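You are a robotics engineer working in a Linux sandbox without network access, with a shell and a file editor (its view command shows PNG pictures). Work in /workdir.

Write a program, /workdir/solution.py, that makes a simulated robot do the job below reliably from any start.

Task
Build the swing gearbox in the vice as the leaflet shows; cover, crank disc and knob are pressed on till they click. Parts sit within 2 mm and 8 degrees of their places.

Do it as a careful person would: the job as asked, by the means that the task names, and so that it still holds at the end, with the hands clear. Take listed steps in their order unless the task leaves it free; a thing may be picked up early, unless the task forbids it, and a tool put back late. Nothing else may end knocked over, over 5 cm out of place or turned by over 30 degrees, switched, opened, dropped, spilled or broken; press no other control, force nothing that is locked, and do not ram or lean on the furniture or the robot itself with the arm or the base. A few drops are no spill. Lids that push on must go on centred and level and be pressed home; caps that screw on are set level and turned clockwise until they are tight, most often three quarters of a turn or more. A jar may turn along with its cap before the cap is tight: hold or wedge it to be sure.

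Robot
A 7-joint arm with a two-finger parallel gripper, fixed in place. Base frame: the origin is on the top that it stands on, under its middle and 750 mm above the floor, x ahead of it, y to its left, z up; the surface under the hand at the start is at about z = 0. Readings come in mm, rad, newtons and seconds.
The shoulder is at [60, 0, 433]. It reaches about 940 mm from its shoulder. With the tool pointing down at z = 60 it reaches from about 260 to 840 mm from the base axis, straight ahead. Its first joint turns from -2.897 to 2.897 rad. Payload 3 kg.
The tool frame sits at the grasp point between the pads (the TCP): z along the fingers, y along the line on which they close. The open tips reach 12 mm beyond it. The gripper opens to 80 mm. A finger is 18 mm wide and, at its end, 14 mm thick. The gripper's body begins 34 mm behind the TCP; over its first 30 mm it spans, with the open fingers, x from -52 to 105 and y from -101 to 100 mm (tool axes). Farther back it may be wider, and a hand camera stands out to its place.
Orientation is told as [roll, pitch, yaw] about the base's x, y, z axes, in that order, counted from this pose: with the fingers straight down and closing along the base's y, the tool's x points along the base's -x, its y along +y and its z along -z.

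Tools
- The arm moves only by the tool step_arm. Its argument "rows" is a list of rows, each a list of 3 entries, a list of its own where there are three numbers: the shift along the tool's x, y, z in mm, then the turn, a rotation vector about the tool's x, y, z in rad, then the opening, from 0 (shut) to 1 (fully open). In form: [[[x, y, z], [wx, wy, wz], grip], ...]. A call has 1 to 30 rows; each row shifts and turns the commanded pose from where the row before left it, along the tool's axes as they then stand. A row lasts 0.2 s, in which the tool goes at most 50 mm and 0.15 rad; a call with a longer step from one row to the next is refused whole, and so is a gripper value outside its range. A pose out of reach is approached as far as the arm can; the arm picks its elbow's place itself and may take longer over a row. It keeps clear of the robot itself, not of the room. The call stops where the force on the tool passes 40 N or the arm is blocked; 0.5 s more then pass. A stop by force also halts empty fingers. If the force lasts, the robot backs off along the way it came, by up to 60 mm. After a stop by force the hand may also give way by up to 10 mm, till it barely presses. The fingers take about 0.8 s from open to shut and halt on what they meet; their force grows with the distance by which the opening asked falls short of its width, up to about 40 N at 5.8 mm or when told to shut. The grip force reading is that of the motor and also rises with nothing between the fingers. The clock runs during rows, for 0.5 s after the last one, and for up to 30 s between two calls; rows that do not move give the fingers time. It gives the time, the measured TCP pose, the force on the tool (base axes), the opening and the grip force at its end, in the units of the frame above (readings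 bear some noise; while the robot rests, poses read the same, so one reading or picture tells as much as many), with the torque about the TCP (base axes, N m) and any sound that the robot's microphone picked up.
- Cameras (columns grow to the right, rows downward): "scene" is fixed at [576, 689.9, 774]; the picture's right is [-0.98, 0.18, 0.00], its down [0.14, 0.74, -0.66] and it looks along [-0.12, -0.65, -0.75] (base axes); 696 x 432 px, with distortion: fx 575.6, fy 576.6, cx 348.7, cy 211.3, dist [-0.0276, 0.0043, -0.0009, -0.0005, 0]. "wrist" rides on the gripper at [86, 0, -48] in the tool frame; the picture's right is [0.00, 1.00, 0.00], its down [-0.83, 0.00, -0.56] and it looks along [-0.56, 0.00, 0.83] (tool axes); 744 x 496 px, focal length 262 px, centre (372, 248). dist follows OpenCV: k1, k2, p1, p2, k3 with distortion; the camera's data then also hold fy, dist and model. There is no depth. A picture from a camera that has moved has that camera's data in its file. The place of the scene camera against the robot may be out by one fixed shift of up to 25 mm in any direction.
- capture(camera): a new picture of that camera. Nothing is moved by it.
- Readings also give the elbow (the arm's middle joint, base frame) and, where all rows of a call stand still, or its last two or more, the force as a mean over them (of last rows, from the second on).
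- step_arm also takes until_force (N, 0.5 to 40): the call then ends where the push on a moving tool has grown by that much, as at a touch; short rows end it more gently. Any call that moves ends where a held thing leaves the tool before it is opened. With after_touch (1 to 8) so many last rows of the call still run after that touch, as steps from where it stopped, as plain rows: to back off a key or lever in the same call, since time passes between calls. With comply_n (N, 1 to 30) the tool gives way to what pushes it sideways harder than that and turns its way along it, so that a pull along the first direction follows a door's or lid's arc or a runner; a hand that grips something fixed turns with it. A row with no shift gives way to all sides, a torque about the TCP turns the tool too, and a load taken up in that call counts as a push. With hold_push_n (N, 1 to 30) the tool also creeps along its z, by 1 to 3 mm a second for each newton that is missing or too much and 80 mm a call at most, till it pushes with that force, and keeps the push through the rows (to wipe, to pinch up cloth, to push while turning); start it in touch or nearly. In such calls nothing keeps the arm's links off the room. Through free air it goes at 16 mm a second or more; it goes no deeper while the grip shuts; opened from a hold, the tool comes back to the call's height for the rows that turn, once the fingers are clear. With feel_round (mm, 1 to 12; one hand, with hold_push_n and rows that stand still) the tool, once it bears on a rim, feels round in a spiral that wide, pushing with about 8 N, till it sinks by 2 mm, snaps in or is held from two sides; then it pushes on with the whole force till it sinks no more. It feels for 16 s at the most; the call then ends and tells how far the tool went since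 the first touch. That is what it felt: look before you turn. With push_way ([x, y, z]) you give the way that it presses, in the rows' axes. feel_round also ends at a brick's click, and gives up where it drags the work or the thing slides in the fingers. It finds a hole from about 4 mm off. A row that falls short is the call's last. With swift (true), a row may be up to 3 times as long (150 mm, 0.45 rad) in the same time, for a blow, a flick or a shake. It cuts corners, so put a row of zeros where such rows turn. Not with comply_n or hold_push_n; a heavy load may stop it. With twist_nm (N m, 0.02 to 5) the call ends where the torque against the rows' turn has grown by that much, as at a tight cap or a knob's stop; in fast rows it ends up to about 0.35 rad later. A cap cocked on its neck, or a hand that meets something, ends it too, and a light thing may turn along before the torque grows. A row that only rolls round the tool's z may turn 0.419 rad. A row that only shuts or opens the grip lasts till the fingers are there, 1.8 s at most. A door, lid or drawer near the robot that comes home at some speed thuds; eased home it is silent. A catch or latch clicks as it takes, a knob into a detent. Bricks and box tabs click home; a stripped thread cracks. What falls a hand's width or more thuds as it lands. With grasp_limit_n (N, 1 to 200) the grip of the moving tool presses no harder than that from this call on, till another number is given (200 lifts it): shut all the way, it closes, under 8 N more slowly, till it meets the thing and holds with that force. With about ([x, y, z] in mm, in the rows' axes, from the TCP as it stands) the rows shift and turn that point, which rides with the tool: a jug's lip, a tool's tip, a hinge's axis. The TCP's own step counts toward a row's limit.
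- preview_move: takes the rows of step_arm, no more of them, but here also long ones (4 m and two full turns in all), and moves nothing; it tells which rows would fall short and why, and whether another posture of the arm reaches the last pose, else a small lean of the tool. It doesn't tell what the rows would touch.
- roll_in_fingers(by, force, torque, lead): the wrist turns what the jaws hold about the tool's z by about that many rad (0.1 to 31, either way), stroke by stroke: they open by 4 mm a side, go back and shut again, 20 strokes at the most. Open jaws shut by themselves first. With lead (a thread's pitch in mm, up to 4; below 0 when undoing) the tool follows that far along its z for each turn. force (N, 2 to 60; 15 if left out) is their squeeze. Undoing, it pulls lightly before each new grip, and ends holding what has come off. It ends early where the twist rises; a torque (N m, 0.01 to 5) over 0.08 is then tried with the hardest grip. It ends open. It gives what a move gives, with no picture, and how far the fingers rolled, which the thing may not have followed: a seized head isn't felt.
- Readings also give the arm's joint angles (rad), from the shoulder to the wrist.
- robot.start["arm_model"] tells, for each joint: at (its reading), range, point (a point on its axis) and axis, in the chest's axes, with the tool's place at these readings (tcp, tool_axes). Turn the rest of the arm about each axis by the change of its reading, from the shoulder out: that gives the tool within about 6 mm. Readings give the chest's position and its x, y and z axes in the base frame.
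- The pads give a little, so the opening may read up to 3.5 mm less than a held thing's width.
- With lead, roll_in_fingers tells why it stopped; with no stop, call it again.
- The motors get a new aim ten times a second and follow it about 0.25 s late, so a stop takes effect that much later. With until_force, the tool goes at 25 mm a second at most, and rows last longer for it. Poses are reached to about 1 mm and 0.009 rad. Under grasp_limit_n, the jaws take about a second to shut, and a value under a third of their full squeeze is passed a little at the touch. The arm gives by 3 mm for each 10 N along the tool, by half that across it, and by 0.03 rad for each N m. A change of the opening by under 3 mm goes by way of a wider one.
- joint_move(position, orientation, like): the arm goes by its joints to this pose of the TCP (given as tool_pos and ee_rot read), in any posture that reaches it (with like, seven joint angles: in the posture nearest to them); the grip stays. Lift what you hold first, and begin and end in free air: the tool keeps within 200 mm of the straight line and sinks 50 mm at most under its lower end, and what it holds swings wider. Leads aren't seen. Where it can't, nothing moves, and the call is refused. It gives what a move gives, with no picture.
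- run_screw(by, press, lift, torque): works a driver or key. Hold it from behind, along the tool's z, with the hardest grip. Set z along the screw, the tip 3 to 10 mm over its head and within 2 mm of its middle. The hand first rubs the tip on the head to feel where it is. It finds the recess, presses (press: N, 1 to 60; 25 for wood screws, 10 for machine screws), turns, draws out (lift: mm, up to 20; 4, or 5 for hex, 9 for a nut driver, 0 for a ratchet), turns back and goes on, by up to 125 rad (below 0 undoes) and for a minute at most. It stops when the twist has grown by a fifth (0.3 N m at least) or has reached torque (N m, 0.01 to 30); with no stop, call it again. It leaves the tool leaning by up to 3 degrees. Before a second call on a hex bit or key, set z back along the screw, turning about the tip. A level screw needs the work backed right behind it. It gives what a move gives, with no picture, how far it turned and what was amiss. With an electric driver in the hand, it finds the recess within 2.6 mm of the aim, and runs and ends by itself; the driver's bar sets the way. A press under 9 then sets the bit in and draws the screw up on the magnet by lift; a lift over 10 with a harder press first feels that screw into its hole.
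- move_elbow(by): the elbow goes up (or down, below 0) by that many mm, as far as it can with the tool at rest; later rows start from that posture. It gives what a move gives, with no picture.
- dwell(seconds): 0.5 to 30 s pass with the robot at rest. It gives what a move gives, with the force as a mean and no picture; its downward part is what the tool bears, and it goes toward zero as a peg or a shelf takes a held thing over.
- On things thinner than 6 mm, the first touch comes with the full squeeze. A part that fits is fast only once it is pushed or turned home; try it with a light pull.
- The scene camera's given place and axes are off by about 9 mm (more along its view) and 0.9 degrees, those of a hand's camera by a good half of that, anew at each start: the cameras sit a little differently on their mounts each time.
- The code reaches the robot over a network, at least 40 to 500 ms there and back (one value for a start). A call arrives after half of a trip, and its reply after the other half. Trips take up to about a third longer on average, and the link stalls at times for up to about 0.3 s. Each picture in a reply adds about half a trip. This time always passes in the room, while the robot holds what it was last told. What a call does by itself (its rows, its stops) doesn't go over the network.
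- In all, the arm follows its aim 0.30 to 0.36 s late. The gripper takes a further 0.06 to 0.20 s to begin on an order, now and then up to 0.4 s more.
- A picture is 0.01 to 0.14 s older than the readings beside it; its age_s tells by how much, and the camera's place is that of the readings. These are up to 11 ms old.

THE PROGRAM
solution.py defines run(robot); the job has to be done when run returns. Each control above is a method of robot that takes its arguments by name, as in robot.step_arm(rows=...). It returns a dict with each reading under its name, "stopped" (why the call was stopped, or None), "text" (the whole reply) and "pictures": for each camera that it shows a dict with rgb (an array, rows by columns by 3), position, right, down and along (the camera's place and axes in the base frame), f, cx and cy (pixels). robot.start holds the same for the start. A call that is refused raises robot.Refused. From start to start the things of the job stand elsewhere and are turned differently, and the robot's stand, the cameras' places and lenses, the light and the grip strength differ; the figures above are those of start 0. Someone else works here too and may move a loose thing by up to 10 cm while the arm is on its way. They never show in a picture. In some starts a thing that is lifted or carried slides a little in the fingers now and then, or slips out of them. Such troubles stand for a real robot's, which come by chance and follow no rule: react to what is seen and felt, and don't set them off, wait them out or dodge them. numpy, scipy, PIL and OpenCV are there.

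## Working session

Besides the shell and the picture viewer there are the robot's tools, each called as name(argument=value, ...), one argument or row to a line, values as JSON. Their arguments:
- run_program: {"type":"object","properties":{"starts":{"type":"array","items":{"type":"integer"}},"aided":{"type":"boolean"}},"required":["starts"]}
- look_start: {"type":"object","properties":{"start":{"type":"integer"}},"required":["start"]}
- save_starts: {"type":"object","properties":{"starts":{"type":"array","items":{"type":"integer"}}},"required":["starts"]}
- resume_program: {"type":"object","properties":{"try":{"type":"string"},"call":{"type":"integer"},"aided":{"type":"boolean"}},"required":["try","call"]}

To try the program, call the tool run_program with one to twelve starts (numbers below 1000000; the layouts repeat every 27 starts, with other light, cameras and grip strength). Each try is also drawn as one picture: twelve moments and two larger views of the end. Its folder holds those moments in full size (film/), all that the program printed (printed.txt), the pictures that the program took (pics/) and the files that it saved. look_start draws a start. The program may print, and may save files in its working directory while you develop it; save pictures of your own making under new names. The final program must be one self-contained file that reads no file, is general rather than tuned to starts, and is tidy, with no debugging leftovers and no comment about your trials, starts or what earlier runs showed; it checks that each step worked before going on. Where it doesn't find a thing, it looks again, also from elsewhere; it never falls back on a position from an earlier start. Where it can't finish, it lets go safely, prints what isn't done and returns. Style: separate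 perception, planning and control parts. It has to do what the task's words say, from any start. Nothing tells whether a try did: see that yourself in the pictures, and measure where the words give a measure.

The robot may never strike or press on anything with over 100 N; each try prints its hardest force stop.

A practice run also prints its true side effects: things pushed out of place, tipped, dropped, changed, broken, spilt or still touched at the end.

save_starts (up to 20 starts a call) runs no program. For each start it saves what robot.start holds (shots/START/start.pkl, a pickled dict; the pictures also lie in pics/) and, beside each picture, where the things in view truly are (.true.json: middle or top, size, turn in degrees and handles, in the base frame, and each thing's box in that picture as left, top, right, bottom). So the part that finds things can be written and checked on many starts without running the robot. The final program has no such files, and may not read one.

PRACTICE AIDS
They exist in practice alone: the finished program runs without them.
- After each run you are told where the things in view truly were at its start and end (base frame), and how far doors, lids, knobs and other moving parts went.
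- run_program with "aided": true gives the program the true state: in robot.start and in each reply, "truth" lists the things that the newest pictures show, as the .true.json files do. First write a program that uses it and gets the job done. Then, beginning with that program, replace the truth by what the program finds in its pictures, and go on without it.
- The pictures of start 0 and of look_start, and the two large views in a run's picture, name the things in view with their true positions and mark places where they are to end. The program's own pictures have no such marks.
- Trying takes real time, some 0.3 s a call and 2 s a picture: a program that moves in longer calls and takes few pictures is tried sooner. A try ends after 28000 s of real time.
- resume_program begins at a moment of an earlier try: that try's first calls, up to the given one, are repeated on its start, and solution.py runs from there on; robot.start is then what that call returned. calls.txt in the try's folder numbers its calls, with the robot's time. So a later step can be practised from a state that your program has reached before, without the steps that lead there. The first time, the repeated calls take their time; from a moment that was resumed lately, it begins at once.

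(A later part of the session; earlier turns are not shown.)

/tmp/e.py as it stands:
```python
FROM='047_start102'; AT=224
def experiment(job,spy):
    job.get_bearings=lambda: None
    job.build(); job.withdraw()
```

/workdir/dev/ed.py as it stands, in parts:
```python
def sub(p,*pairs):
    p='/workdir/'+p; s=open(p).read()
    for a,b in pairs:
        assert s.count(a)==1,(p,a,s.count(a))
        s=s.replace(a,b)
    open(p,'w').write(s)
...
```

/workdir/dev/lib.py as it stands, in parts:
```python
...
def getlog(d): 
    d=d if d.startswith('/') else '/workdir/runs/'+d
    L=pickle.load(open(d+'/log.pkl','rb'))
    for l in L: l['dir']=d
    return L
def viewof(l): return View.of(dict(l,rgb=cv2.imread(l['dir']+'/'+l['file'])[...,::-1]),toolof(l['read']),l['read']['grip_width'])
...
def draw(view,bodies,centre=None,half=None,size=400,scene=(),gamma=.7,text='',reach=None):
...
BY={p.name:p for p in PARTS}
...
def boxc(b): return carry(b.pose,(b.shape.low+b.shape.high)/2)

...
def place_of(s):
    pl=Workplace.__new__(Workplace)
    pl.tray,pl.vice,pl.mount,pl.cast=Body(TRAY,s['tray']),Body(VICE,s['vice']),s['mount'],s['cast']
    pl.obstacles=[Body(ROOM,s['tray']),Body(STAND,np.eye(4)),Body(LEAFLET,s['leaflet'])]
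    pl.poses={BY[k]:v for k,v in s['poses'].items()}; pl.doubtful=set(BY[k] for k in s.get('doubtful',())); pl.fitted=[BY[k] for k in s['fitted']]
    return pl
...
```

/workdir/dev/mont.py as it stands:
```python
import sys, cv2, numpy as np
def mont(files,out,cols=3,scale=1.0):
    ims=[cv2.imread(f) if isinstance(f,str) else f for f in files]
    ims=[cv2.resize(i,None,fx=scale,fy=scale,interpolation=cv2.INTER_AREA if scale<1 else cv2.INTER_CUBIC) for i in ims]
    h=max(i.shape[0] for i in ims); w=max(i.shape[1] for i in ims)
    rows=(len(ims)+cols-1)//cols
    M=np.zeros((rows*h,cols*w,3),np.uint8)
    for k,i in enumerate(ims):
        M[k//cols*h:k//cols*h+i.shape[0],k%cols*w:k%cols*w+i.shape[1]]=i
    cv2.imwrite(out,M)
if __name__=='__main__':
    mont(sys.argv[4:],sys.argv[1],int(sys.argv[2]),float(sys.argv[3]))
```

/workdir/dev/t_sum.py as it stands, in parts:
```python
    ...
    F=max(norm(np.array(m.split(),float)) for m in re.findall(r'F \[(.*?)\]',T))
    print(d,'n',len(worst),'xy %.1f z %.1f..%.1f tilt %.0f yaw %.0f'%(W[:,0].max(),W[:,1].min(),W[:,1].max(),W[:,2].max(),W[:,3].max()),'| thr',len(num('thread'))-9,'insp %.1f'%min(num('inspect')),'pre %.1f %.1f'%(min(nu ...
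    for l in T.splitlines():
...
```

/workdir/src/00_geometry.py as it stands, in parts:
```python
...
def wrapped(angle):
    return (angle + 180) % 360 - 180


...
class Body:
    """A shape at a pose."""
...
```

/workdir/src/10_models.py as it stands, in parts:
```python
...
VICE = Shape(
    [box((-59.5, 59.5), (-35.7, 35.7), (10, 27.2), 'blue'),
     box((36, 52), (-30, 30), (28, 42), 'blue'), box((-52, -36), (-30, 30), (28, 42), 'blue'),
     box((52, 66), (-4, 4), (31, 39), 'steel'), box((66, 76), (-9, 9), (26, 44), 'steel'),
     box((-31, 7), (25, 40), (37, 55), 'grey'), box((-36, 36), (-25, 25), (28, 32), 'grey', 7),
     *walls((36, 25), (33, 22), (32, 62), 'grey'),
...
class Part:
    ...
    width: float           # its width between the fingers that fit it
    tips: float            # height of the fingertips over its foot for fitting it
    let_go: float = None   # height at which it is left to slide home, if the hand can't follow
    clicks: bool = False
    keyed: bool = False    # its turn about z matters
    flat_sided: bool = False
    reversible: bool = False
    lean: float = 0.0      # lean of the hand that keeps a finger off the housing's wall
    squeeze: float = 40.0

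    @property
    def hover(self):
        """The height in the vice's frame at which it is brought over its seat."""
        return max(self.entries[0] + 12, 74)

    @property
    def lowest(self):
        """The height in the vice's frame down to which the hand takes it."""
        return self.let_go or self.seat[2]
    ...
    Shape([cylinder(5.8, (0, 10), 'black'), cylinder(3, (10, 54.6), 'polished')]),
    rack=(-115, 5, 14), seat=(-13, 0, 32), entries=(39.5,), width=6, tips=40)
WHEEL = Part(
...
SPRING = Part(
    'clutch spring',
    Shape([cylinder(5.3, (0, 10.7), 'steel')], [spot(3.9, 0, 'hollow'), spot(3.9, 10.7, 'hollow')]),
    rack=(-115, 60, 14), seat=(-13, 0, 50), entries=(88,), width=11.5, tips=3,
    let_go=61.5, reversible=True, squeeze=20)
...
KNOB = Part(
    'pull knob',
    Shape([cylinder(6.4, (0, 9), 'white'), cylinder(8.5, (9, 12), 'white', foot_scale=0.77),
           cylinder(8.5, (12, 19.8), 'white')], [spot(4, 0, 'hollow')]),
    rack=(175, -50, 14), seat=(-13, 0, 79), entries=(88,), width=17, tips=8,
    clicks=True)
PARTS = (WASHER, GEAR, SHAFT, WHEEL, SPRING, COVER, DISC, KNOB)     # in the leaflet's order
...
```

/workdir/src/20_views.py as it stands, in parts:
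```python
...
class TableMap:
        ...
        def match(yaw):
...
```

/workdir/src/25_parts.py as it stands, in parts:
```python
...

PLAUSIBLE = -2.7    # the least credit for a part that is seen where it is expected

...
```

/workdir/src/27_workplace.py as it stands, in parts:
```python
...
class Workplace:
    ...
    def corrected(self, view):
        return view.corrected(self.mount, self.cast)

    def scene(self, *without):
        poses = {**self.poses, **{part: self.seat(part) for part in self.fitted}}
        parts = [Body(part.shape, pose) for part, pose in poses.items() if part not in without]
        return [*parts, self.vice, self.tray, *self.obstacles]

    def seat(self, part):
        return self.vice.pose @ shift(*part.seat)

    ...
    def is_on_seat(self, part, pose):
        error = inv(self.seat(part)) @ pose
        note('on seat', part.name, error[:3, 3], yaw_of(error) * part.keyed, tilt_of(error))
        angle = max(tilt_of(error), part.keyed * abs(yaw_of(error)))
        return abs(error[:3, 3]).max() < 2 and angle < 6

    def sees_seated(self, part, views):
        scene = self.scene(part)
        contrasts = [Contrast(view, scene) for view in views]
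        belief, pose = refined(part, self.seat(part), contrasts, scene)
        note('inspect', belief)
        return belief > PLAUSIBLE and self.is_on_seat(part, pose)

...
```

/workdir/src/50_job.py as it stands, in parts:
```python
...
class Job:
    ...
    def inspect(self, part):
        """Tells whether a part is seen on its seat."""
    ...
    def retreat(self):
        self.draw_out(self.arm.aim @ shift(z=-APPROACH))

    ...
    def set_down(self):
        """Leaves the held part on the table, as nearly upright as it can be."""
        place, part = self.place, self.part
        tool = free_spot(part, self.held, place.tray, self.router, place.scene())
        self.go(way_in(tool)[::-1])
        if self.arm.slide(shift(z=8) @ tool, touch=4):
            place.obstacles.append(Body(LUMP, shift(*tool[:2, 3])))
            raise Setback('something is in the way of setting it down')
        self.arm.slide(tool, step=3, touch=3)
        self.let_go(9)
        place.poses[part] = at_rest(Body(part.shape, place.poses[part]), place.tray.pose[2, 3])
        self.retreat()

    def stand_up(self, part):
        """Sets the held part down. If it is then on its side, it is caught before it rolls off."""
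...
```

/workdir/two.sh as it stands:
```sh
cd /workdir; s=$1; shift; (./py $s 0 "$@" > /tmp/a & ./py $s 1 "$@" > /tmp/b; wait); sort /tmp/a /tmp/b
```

run_program(
  starts=[58,59,60,61,62,63,64,65,66,67,68,69],
  aided=true,
)

```text
start 58: the program ran to its end; ended at 358 s after 227 calls; force stops 0; side effects: none; picture: runs/050_start58/film.png
truly, at the start (base frame, mm): thrust washer middle [385.0, 160.0, 20.0], turned 0.0 degrees; crank gear middle [620.0, 335.0, 26.0], turned 33.0 degrees; clutch shaft middle [385.0, 220.0, 42.0], turned 0.0 degrees; worm wheel middle [325.0, 235.0, 20.0], turned 0.0 degrees; clutch spring middle [385.0, 275.0, 20.0], turned 0.0 degrees; gearbox cover middle [645.0, 255.0, 21.0], turned 0.0 degrees; crank disc middle [709.0, 305.0, 21.0], turned -68.0 degrees; pull knob middle [679.0, 100.0, 11.0], turned 131.0 degrees; gearbox housing middle [508.0, 215.0, 35.0], turned 0.0 degrees; gearbox tray middle [500.0, 215.0, 11.0], turned 0.0 degrees; gearbox leaflet middle [558.0, 502.0, 133.0], turned -8.0 degrees
truly, at the end (base frame, mm): clutch shaft middle [487.0, 215.0, 60.0], turned -50.0 degrees; gearbox cover middle [500.0, 215.0, 67.0], turned 0.0 degrees; crank disc middle [511.0, 215.0, 76.0], turned 1.0 degrees; pull knob middle [487.0, 215.0, 90.0], turned 151.0 degrees; gearbox housing middle [508.0, 215.0, 35.0], turned 0.0 degrees; gearbox tray middle [500.0, 215.0, 11.0], turned 0.0 degrees; gearbox leaflet middle [558.0, 502.0, 133.0], turned -8.0 degrees; blue work shorts middle [955.0, 290.0, 29.0], its own corners (two of the hem, then the upper outer ends) [[1001.0, 255.0, 2.0], [990.0, 352.0, 1.0], [996.0, 357.0, 35.0], [1042.0, 291.0, 1.0]], the middle of its top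 edge [944.0, 379.0, 55.0], 24% lying open
The gearbox is built.

start 59: the program ran to its end; ended at 582 s after 316 calls; force stops 0; side effects: none; picture: runs/050_start59/film.png
truly, at the start (base frame, mm): thrust washer middle [583.0, 286.0, 20.0], turned -135.0 degrees; crank gear middle [445.0, 238.0, 21.0], turned -170.0 degrees; clutch shaft middle [626.0, 244.0, 42.0], turned -135.0 degrees; worm wheel middle [679.0, 276.0, 20.0], turned -135.0 degrees; clutch spring middle [665.0, 205.0, 20.0], turned -135.0 degrees; gearbox cover middle [467.0, 35.0, 21.0], turned -135.0 degrees; crank disc middle [667.0, 100.0, 6.0], turned 50.0 degrees; pull knob middle [533.0, 332.0, 11.0], turned -47.0 degrees; gearbox housing middle [535.0, 160.0, 35.0], turned -135.0 degrees; gearbox tray middle [541.0, 166.0, 11.0], turned -135.0 degrees
truly, at the end (base frame, mm): clutch shaft middle [549.0, 174.0, 60.0], turned -135.0 degrees; gearbox cover middle [540.0, 165.0, 67.0], turned -135.0 degrees; crank disc middle [532.0, 158.0, 76.0], turned -138.0 degrees; pull knob middle [549.0, 174.0, 90.0], turned -61.0 degrees; gearbox housing middle [535.0, 159.0, 35.0], turned -135.0 degrees; gearbox tray middle [541.0, 166.0, 11.0], turned -135.0 degrees; gearbox leaflet middle [723.0, -85.0, 133.0], turned -134.0 degrees
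crank disc: stopped in row 2: the held thing left the tool.
The gearbox is built.

start 60: the program ran to its end; ended at 433 s after 249 calls; force stops 0; side effects: none; picture: runs/050_start60/film.png
truly, at the start (base frame, mm): thrust washer middle [335.0, 210.0, 20.0], turned 0.0 degrees; crank gear middle [283.0, 346.0, 31.0], turned -36.0 degrees; clutch shaft middle [335.0, 270.0, 42.0], turned 0.0 degrees; worm wheel middle [275.0, 285.0, 20.0], turned 0.0 degrees; clutch spring middle [335.0, 325.0, 20.0], turned 0.0 degrees; gearbox cover middle [595.0, 305.0, 21.0], turned 0.0 degrees; crank disc middle [720.0, 193.0, 8.0], turned -112.0 degrees; pull knob middle [536.0, 414.0, 11.0], turned -45.0 degrees; gearbox housing middle [458.0, 265.0, 35.0], turned 0.0 degrees; gearbox tray middle [450.0, 265.0, 11.0], turned 0.0 degrees; gearbox leaflet middle [385.0, 565.0, 133.0], turned -5.0 degrees
truly, at the end (base frame, mm): clutch shaft middle [437.0, 265.0, 60.0], turned -10.0 degrees; gearbox cover middle [450.0, 265.0, 67.0], turned 0.0 degrees; crank disc middle [462.0, 265.0, 76.0], turned -1.0 degrees; pull knob middle [437.0, 265.0, 90.0], turned -65.0 degrees; gearbox housing middle [458.0, 265.0, 35.0], turned 0.0 degrees; gearbox tray middle [450.0, 265.0, 11.0], turned 0.0 degrees; gearbox leaflet middle [385.0, 565.0, 133.0], turned -5.0 degrees
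The gearbox is built.

start 61: the program ran to its end; ended at 473 s after 267 calls; force stops 0; side effects: none; picture: runs/050_start61/film.png
truly, at the start (base frame, mm): thrust washer middle [385.0, 160.0, 20.0], turned 0.0 degrees; crank gear middle [251.0, 107.0, 21.0], turned 140.0 degrees; clutch shaft middle [385.0, 220.0, 42.0], turned 0.0 degrees; worm wheel middle [325.0, 235.0, 20.0], turned 0.0 degrees; clutch spring middle [385.0, 275.0, 20.0], turned 0.0 degrees; gearbox cover middle [645.0, 255.0, 21.0], turned 0.0 degrees; crank disc middle [772.0, 181.0, 8.0], turned -84.0 degrees; pull knob middle [493.0, 374.0, 11.0], turned 54.0 degrees; gearbox housing middle [508.0, 215.0, 35.0], turned 0.0 degrees; gearbox tray middle [500.0, 215.0, 11.0], turned 0.0 degrees
truly, at the end (base frame, mm): clutch shaft middle [487.0, 215.0, 60.0], turned -50.0 degrees; gearbox cover middle [500.0, 215.0, 67.0], turned 0.0 degrees; crank disc middle [511.0, 215.0, 76.0], turned -1.0 degrees; pull knob middle [487.0, 215.0, 90.0], turned 14.0 degrees; gearbox housing middle [508.0, 215.0, 35.0], turned 0.0 degrees; gearbox tray middle [500.0, 215.0, 11.0], turned 0.0 degrees; gearbox leaflet middle [505.0, 517.0, 133.0], turned -3.0 degrees
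The gearbox is built.

start 62: the program ran to its end; ended at 499 s after 300 calls; force stops 0; side effects: none; picture: runs/050_start62/film.png
truly, at the start (base frame, mm): thrust washer middle [565.0, -210.0, 20.0], turned -180.0 degrees; crank gear middle [516.0, -393.0, 21.0], turned 81.0 degrees; clutch shaft middle [565.0, -270.0, 42.0], turned -180.0 degrees; worm wheel middle [625.0, -285.0, 20.0], turned -180.0 degrees; clutch spring middle [565.0, -325.0, 20.0], turned 180.0 degrees; gearbox cover middle [305.0, -305.0, 21.0], turned 180.0 degrees; crank disc middle [387.0, -182.0, 18.0], turned -96.0 degrees; pull knob middle [354.0, -252.0, 19.0], turned 100.0 degrees
truly, at the end (base frame, mm): clutch shaft middle [462.0, -265.0, 60.0], turned 170.0 degrees; gearbox cover middle [449.0, -265.0, 67.0], turned -180.0 degrees; crank disc middle [438.0, -265.0, 76.0], turned -180.0 degrees; pull knob middle [462.0, -265.0, 90.0], turned -170.0 degrees; gearbox housing middle [441.0, -265.0, 35.0], turned -180.0 degrees; gearbox tray middle [450.0, -265.0, 11.0], turned -180.0 degrees; gearbox leaflet middle [418.0, -549.0, 133.0], turned -174.0 degrees
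The gearbox is built.

start 63: the program ran to its end; ended at 1217 s after 617 calls; force stops 0; side effects: none; picture: runs/050_start63/film.png
truly, at the start (base frame, mm): thrust washer middle [583.0, 286.0, 20.0], turned -135.0 degrees; crank gear middle [739.0, 262.0, 33.0], turned 162.0 degrees; clutch shaft middle [626.0, 244.0, 42.0], turned -135.0 degrees; worm wheel middle [679.0, 276.0, 20.0], turned -135.0 degrees; clutch spring middle [665.0, 205.0, 20.0], turned -135.0 degrees; gearbox cover middle [467.0, 35.0, 21.0], turned -135.0 degrees; crank disc middle [648.0, 117.0, 13.0], turned -162.0 degrees; pull knob middle [519.0, 317.0, 11.0], turned 176.0 degrees; gearbox leaflet middle [681.0, -84.0, 133.0], turned -130.0 degrees; blue work shorts middle [272.0, -209.0, 29.0], its own corners (two of the hem, then the upper outer ends) [[216.0, -217.0, 2.0], [291.0, -278.0, 1.0], [291.0, -285.0, 35.0], [211.0, -271.0, 1.0]], the middle of its top edge [343.0, -264.0, 55.0], 24% lying open; gearbox housing middle [535.0, 160.0, 35.0], turned -135.0 degrees; gearbox tray middle [541.0, 166.0, 11.0], turned -135.0 degrees
truly, at the end (base frame, mm): crank gear middle [532.0, 157.0, 56.0], turned 2.0 degrees; clutch shaft middle [548.0, 175.0, 60.0], turned -125.0 degrees; worm wheel middle [548.0, 175.0, 46.0], turned -130.0 degrees; clutch spring middle [548.0, 174.0, 56.0], turned -135.0 degrees; gearbox cover middle [467.0, 35.0, 21.0], turned -135.0 degrees; crank disc middle [648.0, 117.0, 13.0], turned -162.0 degrees; pull knob middle [519.0, 317.0, 11.0], turned 176.0 degrees; gearbox housing middle [534.0, 159.0, 35.0], turned -135.0 degrees; gearbox tray middle [541.0, 166.0, 11.0], turned -135.0 degrees; gearbox leaflet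 middle [681.0, -84.0, 133.0], turned -130.0 degrees
thrust washer: the held thing left the tool.
clutch shaft: it slipped out of the fingers.
clutch shaft: stopped in row 1: the held thing left the tool.
clutch spring: it is not seen in its place.
clutch spring: it is nowhere to be seen.
clutch spring: it is nowhere to be seen.
clutch spring: it is nowhere to be seen.
clutch spring: it is nowhere to be seen.
clutch spring: it is nowhere to be seen.
clutch spring: it is nowhere to be seen.
clutch spring: it is nowhere to be seen.
Giving up: it is nowhere to be seen.
Not fitted: clutch spring, gearbox cover, crank disc, pull knob.

start 64: the program ran to its end; ended at 454 s after 267 calls; force stops 0; side effects: none; picture: runs/050_start64/film.png
truly, at the start (base frame, mm): thrust washer middle [335.0, 210.0, 20.0], turned 0.0 degrees; crank gear middle [362.0, 149.0, 27.0], turned -123.0 degrees; clutch shaft middle [335.0, 270.0, 42.0], turned 0.0 degrees; worm wheel middle [275.0, 285.0, 20.0], turned 0.0 degrees; clutch spring middle [335.0, 325.0, 20.0], turned 0.0 degrees; gearbox cover middle [595.0, 305.0, 21.0], turned 0.0 degrees; crank disc middle [537.0, 387.0, 8.0], turned 0.0 degrees; pull knob middle [681.0, 285.0, 11.0], turned -90.0 degrees; gearbox housing middle [458.0, 265.0, 35.0], turned 0.0 degrees; gearbox tray middle [450.0, 265.0, 11.0], turned 0.0 degrees; gearbox leaflet middle [522.0, 537.0, 133.0], turned -5.0 degrees
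truly, at the end (base frame, mm): gearbox cover middle [450.0, 265.0, 67.0], turned 0.0 degrees; crank disc middle [461.0, 265.0, 76.0], turned 2.0 degrees; pull knob middle [437.0, 265.0, 90.0], turned -80.0 degrees; gearbox housing middle [458.0, 265.0, 35.0], turned 0.0 degrees; gearbox tray middle [450.0, 265.0, 11.0], turned 0.0 degrees; gearbox leaflet middle [522.0, 537.0, 133.0], turned -5.0 degrees
The gearbox is built.

start 65: the program ran to its end; ended at 482 s after 273 calls; force stops 0; side effects: none; picture: runs/050_start65/film.png
truly, at the start (base frame, mm): thrust washer middle [583.0, 286.0, 20.0], turned -135.0 degrees; crank gear middle [651.0, 53.0, 21.0], turned -125.0 degrees; clutch shaft middle [626.0, 244.0, 42.0], turned -135.0 degrees; worm wheel middle [679.0, 276.0, 20.0], turned -135.0 degrees; clutch spring middle [665.0, 205.0, 20.0], turned -135.0 degrees; gearbox cover middle [467.0, 35.0, 21.0], turned -135.0 degrees; crank disc middle [430.0, 239.0, 6.0], turned 141.0 degrees; pull knob middle [369.0, 32.0, 24.0], turned 151.0 degrees; gearbox housing middle [535.0, 160.0, 35.0], turned -135.0 degrees; gearbox tray middle [541.0, 166.0, 11.0], turned -135.0 degrees; gearbox leaflet middle [754.0, -66.0, 133.0], turned -134.0 degrees; blue work shorts middle [272.0, -209.0, 29.0], its own corners (two of the hem, then the upper outer ends) [[216.0, -217.0, 2.0], [291.0, -278.0, 1.0], [291.0, -285.0, 35.0], [211.0, -271.0, 1.0]], the middle of its top edge [343.0, -264.0, 55.0], 24% lying open
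truly, at the end (base frame, mm): clutch shaft middle [548.0, 173.0, 60.0], turned -136.0 degrees; gearbox cover middle [539.0, 165.0, 67.0], turned -135.0 degrees; crank disc middle [532.0, 157.0, 76.0], turned -137.0 degrees; pull knob middle [548.0, 173.0, 90.0], turned -121.0 degrees; gearbox housing middle [534.0, 159.0, 35.0], turned -135.0 degrees; gearbox tray middle [541.0, 166.0, 11.0], turned -135.0 degrees; gearbox leaflet middle [754.0, -66.0, 133.0], turned -134.0 degrees
The gearbox is built.

start 66: the program ran to its end; ended at 357 s after 225 calls; force stops 0; side effects: none; picture: runs/050_start66/film.png
truly, at the start (base frame, mm): thrust washer middle [335.0, 210.0, 20.0], turned 0.0 degrees; crank gear middle [468.0, 112.0, 21.0], turned 116.0 degrees; clutch shaft middle [335.0, 270.0, 42.0], turned 0.0 degrees; worm wheel middle [275.0, 285.0, 20.0], turned 0.0 degrees; clutch spring middle [335.0, 325.0, 20.0], turned 0.0 degrees; gearbox cover middle [595.0, 305.0, 21.0], turned 0.0 degrees; crank disc middle [570.0, 114.0, 8.0], turned 82.0 degrees; pull knob middle [485.0, 379.0, 11.0], turned 142.0 degrees; gearbox housing middle [458.0, 265.0, 35.0], turned 0.0 degrees; gearbox tray middle [450.0, 265.0, 11.0], turned 0.0 degrees; gearbox leaflet middle [508.0, 537.0, 133.0], turned 2.0 degrees
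truly, at the end (base frame, mm): clutch shaft middle [437.0, 265.0, 60.0], turned -15.0 degrees; gearbox cover middle [450.0, 265.0, 67.0], turned 0.0 degrees; crank disc middle [461.0, 265.0, 76.0], turned 1.0 degrees; pull knob middle [437.0, 265.0, 90.0], turned 115.0 degrees; gearbox housing middle [458.0, 265.0, 35.0], turned 0.0 degrees; gearbox tray middle [450.0, 265.0, 11.0], turned 0.0 degrees; gearbox leaflet middle [508.0, 537.0, 133.0], turned 2.0 degrees
The gearbox is built.

start 67: the program ran to its end; ended at 492 s after 250 calls; force stops 0; side effects: none; picture: runs/050_start67/film.png
truly, at the start (base frame, mm): thrust washer middle [335.0, 210.0, 20.0], turned 0.0 degrees; crank gear middle [378.0, 198.0, 29.0], turned 1.0 degrees; clutch shaft middle [335.0, 270.0, 42.0], turned 0.0 degrees; worm wheel middle [275.0, 285.0, 20.0], turned 0.0 degrees; clutch spring middle [335.0, 325.0, 20.0], turned 0.0 degrees; gearbox cover middle [595.0, 305.0, 21.0], turned 0.0 degrees; crank disc middle [517.0, 352.0, 19.0], turned 144.0 degrees; pull knob middle [465.0, 189.0, 19.0], turned 32.0 degrees; gearbox leaflet middle [510.0, 555.0, 133.0], turned 2.0 degrees; gearbox housing middle [458.0, 265.0, 35.0], turned 0.0 degrees; gearbox tray middle [450.0, 265.0, 11.0], turned 0.0 degrees
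truly, at the end (base frame, mm): clutch shaft middle [437.0, 264.0, 60.0], turned -10.0 degrees; gearbox cover middle [450.0, 265.0, 67.0], turned 0.0 degrees; crank disc middle [461.0, 265.0, 76.0], turned 2.0 degrees; pull knob middle [437.0, 264.0, 90.0], turned 42.0 degrees; gearbox housing middle [458.0, 265.0, 35.0], turned 0.0 degrees; gearbox tray middle [450.0, 265.0, 11.0], turned 0.0 degrees; gearbox leaflet middle [510.0, 555.0, 133.0], turned 2.0 degrees
The gearbox is built.

start 68: the program ran to its end; ended at 387 s after 243 calls; force stops 0; side effects: none; picture: runs/050_start68/film.png
truly, at the start (base frame, mm): thrust washer middle [335.0, 210.0, 20.0], turned 0.0 degrees; crank gear middle [486.0, 144.0, 21.0], turned -61.0 degrees; clutch shaft middle [335.0, 270.0, 42.0], turned 0.0 degrees; worm wheel middle [275.0, 285.0, 20.0], turned 0.0 degrees; clutch spring middle [335.0, 325.0, 20.0], turned 0.0 degrees; gearbox cover middle [595.0, 305.0, 21.0], turned 0.0 degrees; crank disc middle [556.0, 121.0, 8.0], turned 176.0 degrees; pull knob middle [437.0, 362.0, 24.0], turned -91.0 degrees; gearbox housing middle [458.0, 265.0, 35.0], turned 0.0 degrees; gearbox tray middle [450.0, 265.0, 11.0], turned 0.0 degrees
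truly, at the end (base frame, mm): clutch shaft middle [437.0, 265.0, 60.0], turned -10.0 degrees; gearbox cover middle [450.0, 265.0, 67.0], turned 0.0 degrees; crank disc middle [461.0, 265.0, 76.0], turned 2.0 degrees; pull knob middle [437.0, 265.0, 90.0], turned -131.0 degrees; gearbox housing middle [458.0, 265.0, 35.0], turned 0.0 degrees; gearbox tray middle [450.0, 265.0, 11.0], turned 0.0 degrees; gearbox leaflet middle [559.0, 545.0, 133.0], turned -7.0 degrees
The gearbox is built.

start 69: the program ran to its end; ended at 410 s after 247 calls; force stops 0; side effects: none; picture: runs/050_start69/film.png
truly, at the start (base frame, mm): thrust washer middle [513.0, 216.0, 20.0], turned -135.0 degrees; crank gear middle [556.0, 66.0, 31.0], turned -103.0 degrees; clutch shaft middle [555.0, 173.0, 42.0], turned -135.0 degrees; worm wheel middle [608.0, 205.0, 20.0], turned -135.0 degrees; clutch spring middle [594.0, 134.0, 20.0], turned -135.0 degrees; gearbox cover middle [396.0, -35.0, 21.0], turned -135.0 degrees; crank disc middle [652.0, 174.0, 16.0], turned -112.0 degrees; pull knob middle [349.0, 31.0, 19.0], turned 136.0 degrees; gearbox housing middle [465.0, 90.0, 35.0], turned -135.0 degrees; gearbox tray middle [470.0, 95.0, 11.0], turned -135.0 degrees
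truly, at the end (base frame, mm): clutch shaft middle [479.0, 104.0, 60.0], turned -145.0 degrees; gearbox cover middle [470.0, 95.0, 67.0], turned -135.0 degrees; crank disc middle [462.0, 87.0, 76.0], turned -134.0 degrees; pull knob middle [479.0, 104.0, 90.0], turned -153.0 degrees; gearbox housing middle [464.0, 89.0, 35.0], turned -135.0 degrees; gearbox tray middle [470.0, 95.0, 11.0], turned -135.0 degrees; gearbox leaflet middle [695.0, -117.0, 133.0], turned -136.0 degrees
The gearbox is built.
```

```bash
cd /workdir && ./py t_sum.py 050; cat /tmp/mc1
```

```text
050_start58 n 8 xy 0.2 z 0.0..1.2 tilt 0 yaw 1 | thr 0 insp -0.6 pre 1.7 1.1 blue 0.90 snaps 3 F 4 ARM 99
      # SAG [[1.6, 0.0], [2.1, 2.8], [0.5, 4.0], [-0.3, 7.0]]
050_start59 n 8 xy 1.4 z 0.0..1.2 tilt 0 yaw 3 | thr 0 insp -1.2 pre 1.1 0.9 blue 0.81 snaps 3 F 2 ARM 99
      # SETBACK crank disc stopped in row 2: the held thing left the tool
      # SAG [[1.3, 1.6], [1.4, 1.6], [-1.4, 4.1], [-2.1, 6.0], [-2.4, 8.1]]
050_start60 n 8 xy 1.2 z 0.0..1.2 tilt 0 yaw 1 | thr 0 insp -0.9 pre 1.5 1.1 blue 0.90 snaps 3 F 5 ARM 99
      # SAG [[1.5, 0.0], [0.9, 2.1], [0.9, 3.2], [0.1, 6.0]]
050_start61 n 8 xy 1.0 z 0.0..1.2 tilt 0 yaw 1 | thr 0 insp -0.2 pre 2.1 0.8 blue 0.87 snaps 3 F 4 ARM 99
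050_start62 n 8 xy 1.2 z 0.0..1.2 tilt 0 yaw 0 | thr 0 insp -0.1 pre 1.5 0.9 blue 0.83 snaps 3 F 3 ARM 99
050_start63 n 5 xy 1.4 z 0.0..1.2 tilt 0 yaw 0 | thr -4 insp -0.0 pre 1.5 0.8 blue 0.90 snaps 0 F 2 ARM 99
      # SETBACK thrust washer the held thing left the tool
      # SETBACK clutch shaft it slipped out of the fingers
      # SETBACK clutch shaft stopped in row 1: the held thing left the tool
      # SAG [[2.1, 0.0], [1.4, 2.5], [-0.9, 4.8], [0.1, 5.7]]
      # SETBACK clutch spring it is not seen in its place
      # SETBACK clutch spring it is nowhere to be seen
      # SETBACK clutch spring it is nowhere to be seen
      # SETBACK clutch spring it is nowhere to be seen
      # SETBACK clutch spring it is nowhere to be seen
      # SETBACK clutch spring it is nowhere to be seen
      # SETBACK clutch spring it is nowhere to be seen
      # SETBACK clutch spring it is nowhere to be seen
050_start64 n 8 xy 0.2 z 0.0..1.2 tilt 0 yaw 2 | thr 0 insp -0.5 pre 1.3 0.5 blue 0.89 snaps 3 F 5 ARM 99
      # SAG [[1.0, 0.0], [0.6, 1.8], [-0.5, 4.0], [-1.0, 6.4]]
050_start65 n 8 xy 1.5 z 0.0..1.2 tilt 0 yaw 2 | thr 0 insp -0.7 pre 1.5 1.6 blue 0.85 snaps 3 F 2 ARM 99
      # SAG [[-0.5, 0.0], [-0.9, 1.6], [-0.9, 1.6], [-1.8, 5.4], [-2.1, 8.1], [-2.4, 12.2], [-2.2, 12.2]]
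      # SAG [[0.6, 0.0], [-0.2, 2.1], [-1.9, 4.2], [-1.8, 5.4]]
050_start66 n 8 xy 1.6 z 0.0..1.2 tilt 0 yaw 1 | thr 0 insp -0.2 pre 1.4 1.0 blue 0.89 snaps 3 F 3 ARM 99
      # SAG [[1.1, 1.7], [1.1, 1.7], [1.0, 1.7], [1.0, 4.8], [0.7, 8.3], [0.3, 11.1], [0.6, 13.2]]
      # SAG [[-1.4, 0.0], [-1.4, 2.0], [0.6, 5.4], [0.6, 5.5]]
050_start67 n 8 xy 1.0 z 0.0..1.2 tilt 0 yaw 2 | thr 0 insp -0.4 pre 1.4 1.0 blue 0.87 snaps 3 F 2 ARM 99
      # SAG [[0.4, 0.0], [0.4, 1.7], [-0.5, 4.2], [-0.8, 6.0]]
050_start68 n 8 xy 1.2 z 0.0..1.2 tilt 0 yaw 2 | thr 0 insp -0.3 pre 1.4 0.5 blue 0.89 snaps 3 F 4 ARM 99
      # SAG [[1.6, 0.0], [0.5, 0.0], [-0.8, 4.5], [1.0, 7.5], [0.5, 7.5], [-0.2, 7.8]]
050_start69 n 8 xy 1.0 z 0.0..1.2 tilt 0 yaw 1 | thr 0 insp -1.0 pre 1.0 0.7 blue 0.81 snaps 3 F 2 ARM 99
 4 crank disc 5 [283. 119.   5.] r 851 tilt 0 plan no grasp; shove False
294 cases
```

```bash
cd /workdir && grep -n -E '^# (vice|inspect|on seat|SETBACK|thread|seat|rough)' runs/050_start63/notes.txt | sed -n 1,200p | awk -F: '$1>0' | cut -c1-120 | sed -n '45,100p'; cat dev/t_show.py dev/t_insp.py
```

```text
485:# vice 0.80 [-0.47  0.42  0.  ] 0.65
486:# inspect 0.22
487:# on seat worm wheel [-0.25  0.02 -0.29] 0.00 0.00
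488:# on seat clutch spring [-104.03   60.36  -36.07] -0.00 0.00
495:# on seat clutch spring [-104.03   60.36  -36.07] -0.00 0.00
505:# vice 0.88 [-0.56  0.18  0.  ] 0.60
510:# thread 0.23 [ 0.02 -0.07] [ 0.1 -0.1  0.7]
512:# seat 0.93 [ 0.09 -0.14]
520:# vice 0.83 [-0.55  0.44  0.  ] 0.72
521:# inspect 0.05
522:# on seat clutch spring [ 0.61 -0.53 -2.03] -0.00 0.00
533:# vice 0.72 [0.07 0.07 0.  ] 0.11
534:# inspect 0.08
535:# on seat clutch spring [ 0.63 -0.27 -2.05] -0.00 0.00
536:# SETBACK clutch spring it is not seen in its place
549:# rough vice [-1.53 -0.42] [ 0.29 -0.41]
550:# vice 0.92 [ 0.27 -0.39  0.  ] 0.48
779:# SETBACK clutch spring it is nowhere to be seen
791:# rough vice [-1.8  -0.03] [-0.06 -0.09]
792:# vice 0.89 [-0.08 -0.08  0.  ] 0.11
893:# SETBACK clutch spring it is nowhere to be seen
905:# rough vice [-1.8  -0.03] [ 0.06 -0.03]
906:# vice 0.92 [ 0.05 -0.04  0.  ] 0.06
1068:# SETBACK clutch spring it is nowhere to be seen
1080:# rough vice [-1.8  -0.03] [-0.08 -0.09]
1081:# vice 0.91 [-0.08 -0.08  0.  ] 0.12
1206:# SETBACK clutch spring it is nowhere to be seen
1218:# rough vice [-1.8  -0.03] [0.05 0.02]
1219:# vice 0.92 [0.03 0.01 0.  ] 0.06
1342:# SETBACK clutch spring it is nowhere to be seen
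1354:# rough vice [-1.8  -0.03] [ 0.03 -0.15]
1355:# vice 0.90 [ 0.01 -0.18  0.  ] 0.18
1486:# SETBACK clutch spring it is nowhere to be seen
1498:# rough vice [-1.8  -0.03] [-0.01 -0.  ]
1499:# vice 0.93 [-0.03 -0.    0.  ] 0.03
1593:# SETBACK clutch spring it is nowhere to be seen
from lib import *
ims=[]
for a in sys.argv[1:]:
    d,I=a.split(':'); L=getlog(d[:3]+'_start'+d[3:])
    for i in map(int,I.split(',')):
        l=L[i]; pl=place_of(l['state']); p=BY[l['part']]; v=pl.corrected(viewof(l))
        ims.append(draw(v,[],np.array(l['truth'][p.name]['centre']),int(os.environ.get('H',40)),300,text='%s:%d'%(d,i)))
mont(ims,'/workdir/v/a.png',4)
from lib import *
for d in sys.argv[1:]:
    L=getlog(d); print(d)
    for k,p in enumerate(PARTS):
        S=[l for l in L if l['tag'].startswith('inspect') and l['part']==p.name][-2:]
        if not S: continue
        s=S[-1]['state']; V=[viewof(l).corrected(s['mount'],s['cast']) for l in S]; out=''
        for q in PARTS[k:k+2]:
            scene=[Body(o.shape,s['vice']@shift(*o.seat)) for o in PARTS[:PARTS.index(q)]]+[Body(VICE,s['vice']),Body(TRAY,s['tray']),Body(ROOM,s['tray'])]
            C=[Contrast(v,scene) for v in V]; seat=s['vice']@shift(*q.seat)
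            [b],[sh],_=fit_edges(V,[Body(q.shape,seat)],scene,(.5,.5,2,0,0,10*q.keyed),(4,3,2,1.5),axes=seat)
            out+='  %-14s share %.2f col %5.2f %s'%(q.name,sh,credit(b,C,0.55),perr(seat,b.pose).round(1))
        print(out)
```

```bash
cd /workdir && cat > dev/t_insp.py <<'E'
from lib import *
import re
from collections import defaultdict
D=defaultdict(list)
for f in sorted(glob.glob('/workdir/runs/0[345]*/notes.txt')):
    T=open(f).read().splitlines()
    for a,b in zip(T,T[1:]):
        if a.startswith('# inspect') and b.startswith('# on seat'):
            m=re.match(r'# on seat (.*) \[(.*)\] (\S+) (\S+)',b); D[m[1]].append([*map(float,m[2].split()),float(m[3]),float(a.split()[2])])
for k,v in D.items():
    v=np.array(v); print(k,len(v)); 
    for q in (0,2,16,50,84,98,100): print('  ',q,np.percentile(v,q,axis=0))
L=getlog('050_start63'); S=[l for l in L if l['tag'].startswith('inspect') and l['part']==SPRING.name]; ims=[]
for l in S:
    pl=place_of(l['state']); v=pl.corrected(viewof(l)); ims.append(draw(v,[Body(SPRING.shape,pl.seat(SPRING))],np.array(l['truth'][SPRING.name]['centre']),22,400,scene=pl.scene(SPRING)))
mont(ims,'/workdir/v/a.png',3)
E
./py t_insp.py
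```

```text
thrust washer 76
   0 [-0.87 -0.62 -0.95  0.    1.18]
   2 [-0.67 -0.49 -0.71 -0.    1.27]
   16 [-0.18 -0.13 -0.38  0.    1.63]
   50 [ 0.23  0.12 -0.02 -0.    2.26]
   84 [0.42 0.38 0.25 0.   2.78]
   98 [ 0.89  0.56  0.71 -0.    3.29]
   100 [0.99 0.66 1.26 0.   3.29]
crank gear 76
   0 [-0.9  -0.76 -0.93  0.   -1.49]
   2 [-0.51 -0.64 -0.85 -0.   -1.42]
   16 [-0.24 -0.38 -0.58  0.   -1.02]
   50 [ 0.01  0.03 -0.16 -0.   -0.55]
   84 [ 0.42  0.38  0.04  0.   -0.15]
   98 [0.72 0.54 0.4  0.   0.25]
   100 [0.81 0.56 0.45 0.   0.37]
clutch shaft 68
   0 [-0.71 -0.74 -1.09  0.   -0.11]
   2 [-0.6  -0.59 -1.02  0.    0.1 ]
   16 [-0.4  -0.37 -0.66  0.    0.68]
   50 [ 0.02 -0.04 -0.24  0.    1.4 ]
   84 [0.42 0.33 0.07 0.   1.92]
   98 [0.78 0.58 0.48 0.   2.3 ]
   100 [0.99 1.   0.93 0.   2.36]
worm wheel 70
   0 [-1.16 -1.06 -2.05  0.   -1.72]
   2 [-0.81 -0.89 -1.09  0.   -1.61]
   16 [-0.37 -0.6  -0.58  0.   -0.65]
   50 [ 0.12 -0.14 -0.1   0.    0.71]
   84 [0.46 0.5  0.33 0.   1.66]
   98 [0.95 1.07 0.47 0.   1.91]
   100 [1.44 1.08 0.54 0.   1.93]
clutch spring 75
   0 [-1.13 -0.98 -2.36  0.   -1.64]
   2 [-0.97 -0.95 -2.07  0.   -1.42]
   16 [-0.48 -0.37 -1.59 -0.   -0.83]
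   50 [ 0.02 -0.02 -0.99  0.   -0.32]
   84 [0.55 0.46 0.03 0.   0.16]
   98 [1.21 0.96 0.62 0.   0.65]
   100 [1.57 1.03 1.02 0.   0.78]
gearbox cover 78
   0 [-0.41 -0.56 -0.47 -0.6  -1.17]
   2 [-0.38 -0.45 -0.44 -0.53 -1.04]
   16 [-0.16 -0.17 -0.3  -0.25 -0.65]
   50 [ 0.02 -0.02 -0.1  -0.01 -0.16]
   84 [0.22 0.23 0.08 0.23 0.29]
   98 [0.46 0.44 0.22 0.47 0.63]
   100 [0.53 0.52 0.33 1.42 0.7 ]
crank disc 75
   0 [ -0.69  -1.04  -1.88 -29.41  -2.55]
   2 [ -0.6   -0.69  -0.96 -11.28  -2.24]
   16 [-0.31 -0.36 -0.26 -1.94  0.1 ]
   50 [ 0.02  0.02 -0.08 -0.23  0.82]
   84 [0.3  0.36 0.11 1.96 1.11]
   98 [0.66 0.96 0.3  4.32 1.48]
   100 [0.98 2.03 0.35 9.87 1.69]
pull knob 61
   0 [-0.67 -1.65 -0.52  0.   -0.93]
   2 [-0.62 -1.21 -0.41  0.   -0.56]
   16 [-0.33 -0.37 -0.06  0.    0.53]
   50 [-0.05 -0.06  0.19  0.    1.09]
   84 [0.41 0.32 0.47 0.   1.9 ]
   98 [0.84 0.65 0.67 0.   2.45]
   100 [2.5  0.77 0.72 0.   2.52]
```

View /workdir/v/a.png

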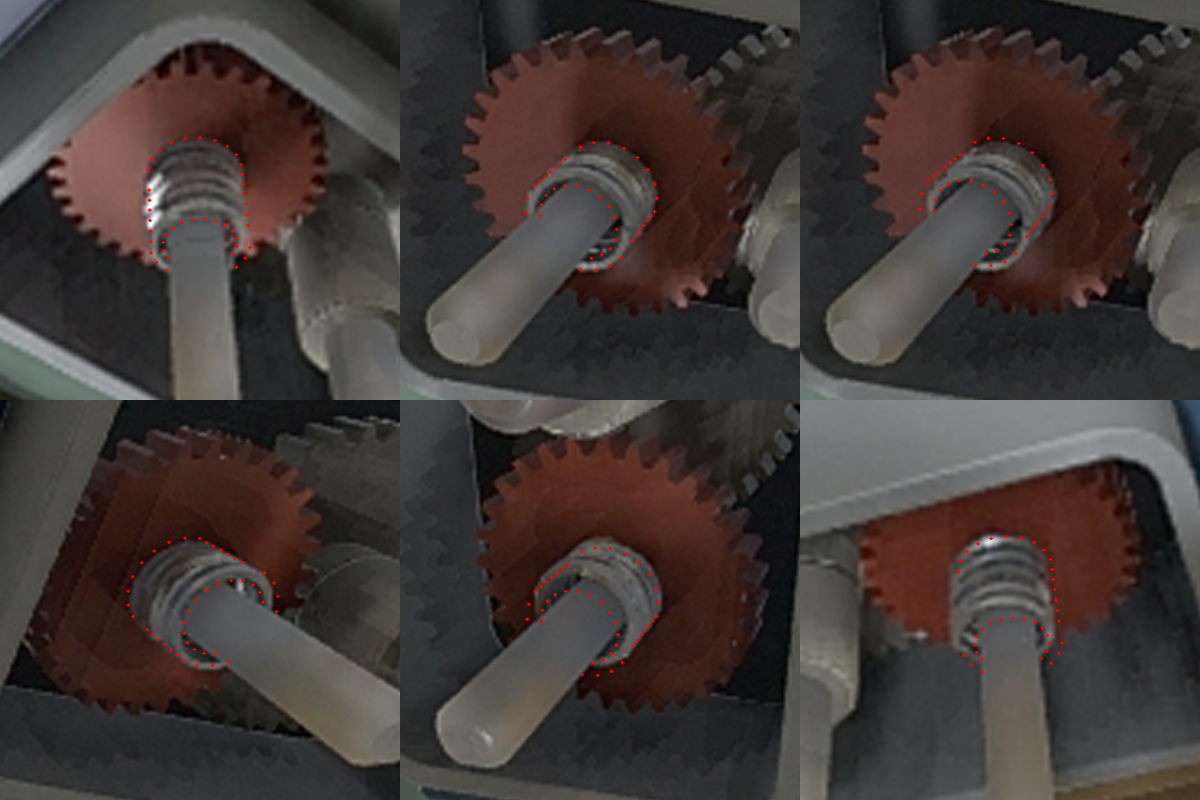

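```bash
cd /workdir && cat > dev/e1.py <<'E'
from ed import *
sub('src/27_workplace.py',
('''        error = inv(self.seat(part)) @ pose
''','''        """Tells whether a pose is on the part's pin or shaft, all the way down, and square."""
        error = inv(self.seat(part)) @ pose
'''),
("return abs(error[:3, 3]).max() < 2 and angle < 6","return abs(error[:3, 3]).max() < 3.5 and error[2, 3] < 2 and angle < 6"))
sub('src/50_job.py',('''            self.retreat()
            if not self.inspect(part):
''','''            place.poses[part] = place.seat(part)
            self.retreat()
            if not self.inspect(part):
'''))
E
./py e1.py; cat > dev/t_insp.py <<'E'
import lib
from lib import *
# every inspection: the part itself (present) and the next one (absent), against the truth
half=int(sys.argv[1]); runs=sorted(os.path.basename(d) for a in sys.argv[2:] for d in glob.glob('/workdir/runs/'+a+'*') if os.path.exists(d+'/log.pkl'))
got={}
lib.note=lambda k,*a: got.__setitem__(k,a)
for d in runs[half::2]:
    L=getlog(d); i=0
    while i<len(L)-2:
        l=L[i]
        if not(l['tag'].startswith('inspect') and L[i+1]['tag']==l['tag'] and not L[i-1]['tag'].startswith('inspect')): i+=1; continue
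        pl=place_of(l['state']); pl.vice=Body(VICE,L[i+2]['state']['vice']); p=BY[l['part']]; V=[pl.corrected(viewof(x)) for x in L[i:i+2]]
        T=L[i+1]['truth']; t=T.get(p.name); i+=2
        if not t: continue
        e=norm(t['centre']-boxc(Body(p.shape,pl.seat(p))))
        ok=pl.sees_seated(p,V); ty=p.keyed*wrapped(t['yaw']-T['gearbox housing']['yaw'])
        print('P' if e<2.5 else 'X',p.name.replace(' ','_'),d,ok,'%.2f'%got['inspect'][0],'%.1f %.1f'%(got['on seat'][2],ty))
        if e<2.5 and p is not KNOB:
            pl.fitted.append(p); q=PARTS[len(pl.fitted)]; ok=pl.sees_seated(q,V); print('A',q.name.replace(' ','_'),d,ok,'%.2f'%got['inspect'][0],0,0)
E
sh two.sh t_insp.py 033 034 035 038 039 047 050 > /tmp/insp; python - <<'E'
import numpy as np,collections
D=collections.defaultdict(list)
for l in open('/tmp/insp'):
    w=l.split(); D[w[1],w[0]].append(w)
for k,v in sorted(D.items()): print(k,len(v),sum(w[3]=='True' for w in v),np.percentile([float(w[4]) for w in v],[0,5,50,95,100]).round(1))
v=np.array([[float(w[5]),float(w[6])] for w in D['crank_disc','P']]); print(np.sort((v[:,0]-v[:,1]).round(1)))
E
```

```text
('clutch_shaft', 'A') 48 34 [-3.1 -3.  -2.4 -2.  -1.5]
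('clutch_shaft', 'P') 46 46 [0.3 0.6 1.8 2.3 2.4]
('clutch_spring', 'A') 46 0 [-4.9 -4.8 -4.  -3.3 -2.8]
('clutch_spring', 'P') 46 46 [-1.3 -0.8 -0.2  0.4  0.8]
('crank_disc', 'A') 44 0 [-5.  -4.8 -4.2 -3.8 -3.6]
('crank_disc', 'P') 42 42 [-0.3  0.   0.9  1.4  1.7]
('crank_gear', 'A') 50 0 [-6.2 -6.2 -5.8 -4.9 -4.7]
('crank_gear', 'P') 48 48 [-1.2 -0.9 -0.3  0.3  0.4]
('gearbox_cover', 'A') 46 5 [-4.2 -4.  -3.4 -2.5 -2.4]
('gearbox_cover', 'P') 44 44 [-1.  -0.9 -0.2  0.6  0.7]
('pull_knob', 'A') 42 0 [-6.8 -6.3 -5.6 -4.9 -4.3]
('thrust_washer', 'P') 50 50 [1.3 1.9 2.5 3.  3.3]
('worm_wheel', 'A') 46 0 [-5.2 -5.  -4.3 -3.7 -3.4]
('worm_wheel', 'P') 46 46 [-0.7 -0.2  1.2  1.9  1.9]
[-2.3 -2.1 -2.1 -1.8 -1.8 -1.7 -1.7 -1.  -1.  -1.  -0.9 -0.8 -0.8 -0.8
 -0.8 -0.6 -0.6 -0.5 -0.5 -0.5 -0.4 -0.2 -0.2 -0.1  0.   0.   0.   0.1
  0.1  0.2  0.2  0.3  0.4  0.5  0.7  0.7  1.   1.5  1.5  1.8  1.9  1.9]
```

```bash
cd /workdir && cat > dev/e1.py <<'E'
from ed import *
sub('src/27_workplace.py',("return belief > PLAUSIBLE and","return belief > part.least_credit and"))
sub('src/10_models.py',("    squeeze: float = 40.0\n","    squeeze: float = 40.0\n    least_credit: float = -2.1      # for being seen on its seat; the empty seat earns less\n"),
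("width=6, tips=40)","width=6, tips=40, least_credit=-0.8)"))
sub('src/25_parts.py',("for a part that is seen where it is expected","for a loose part that is seen where it is expected"))
E
./py e1.py; echo "SEED=1; NDROP=3" > /tmp/e.py; sh mk.sh "dev/drops2.py /tmp/e.py"
```

```text
(no output)
```

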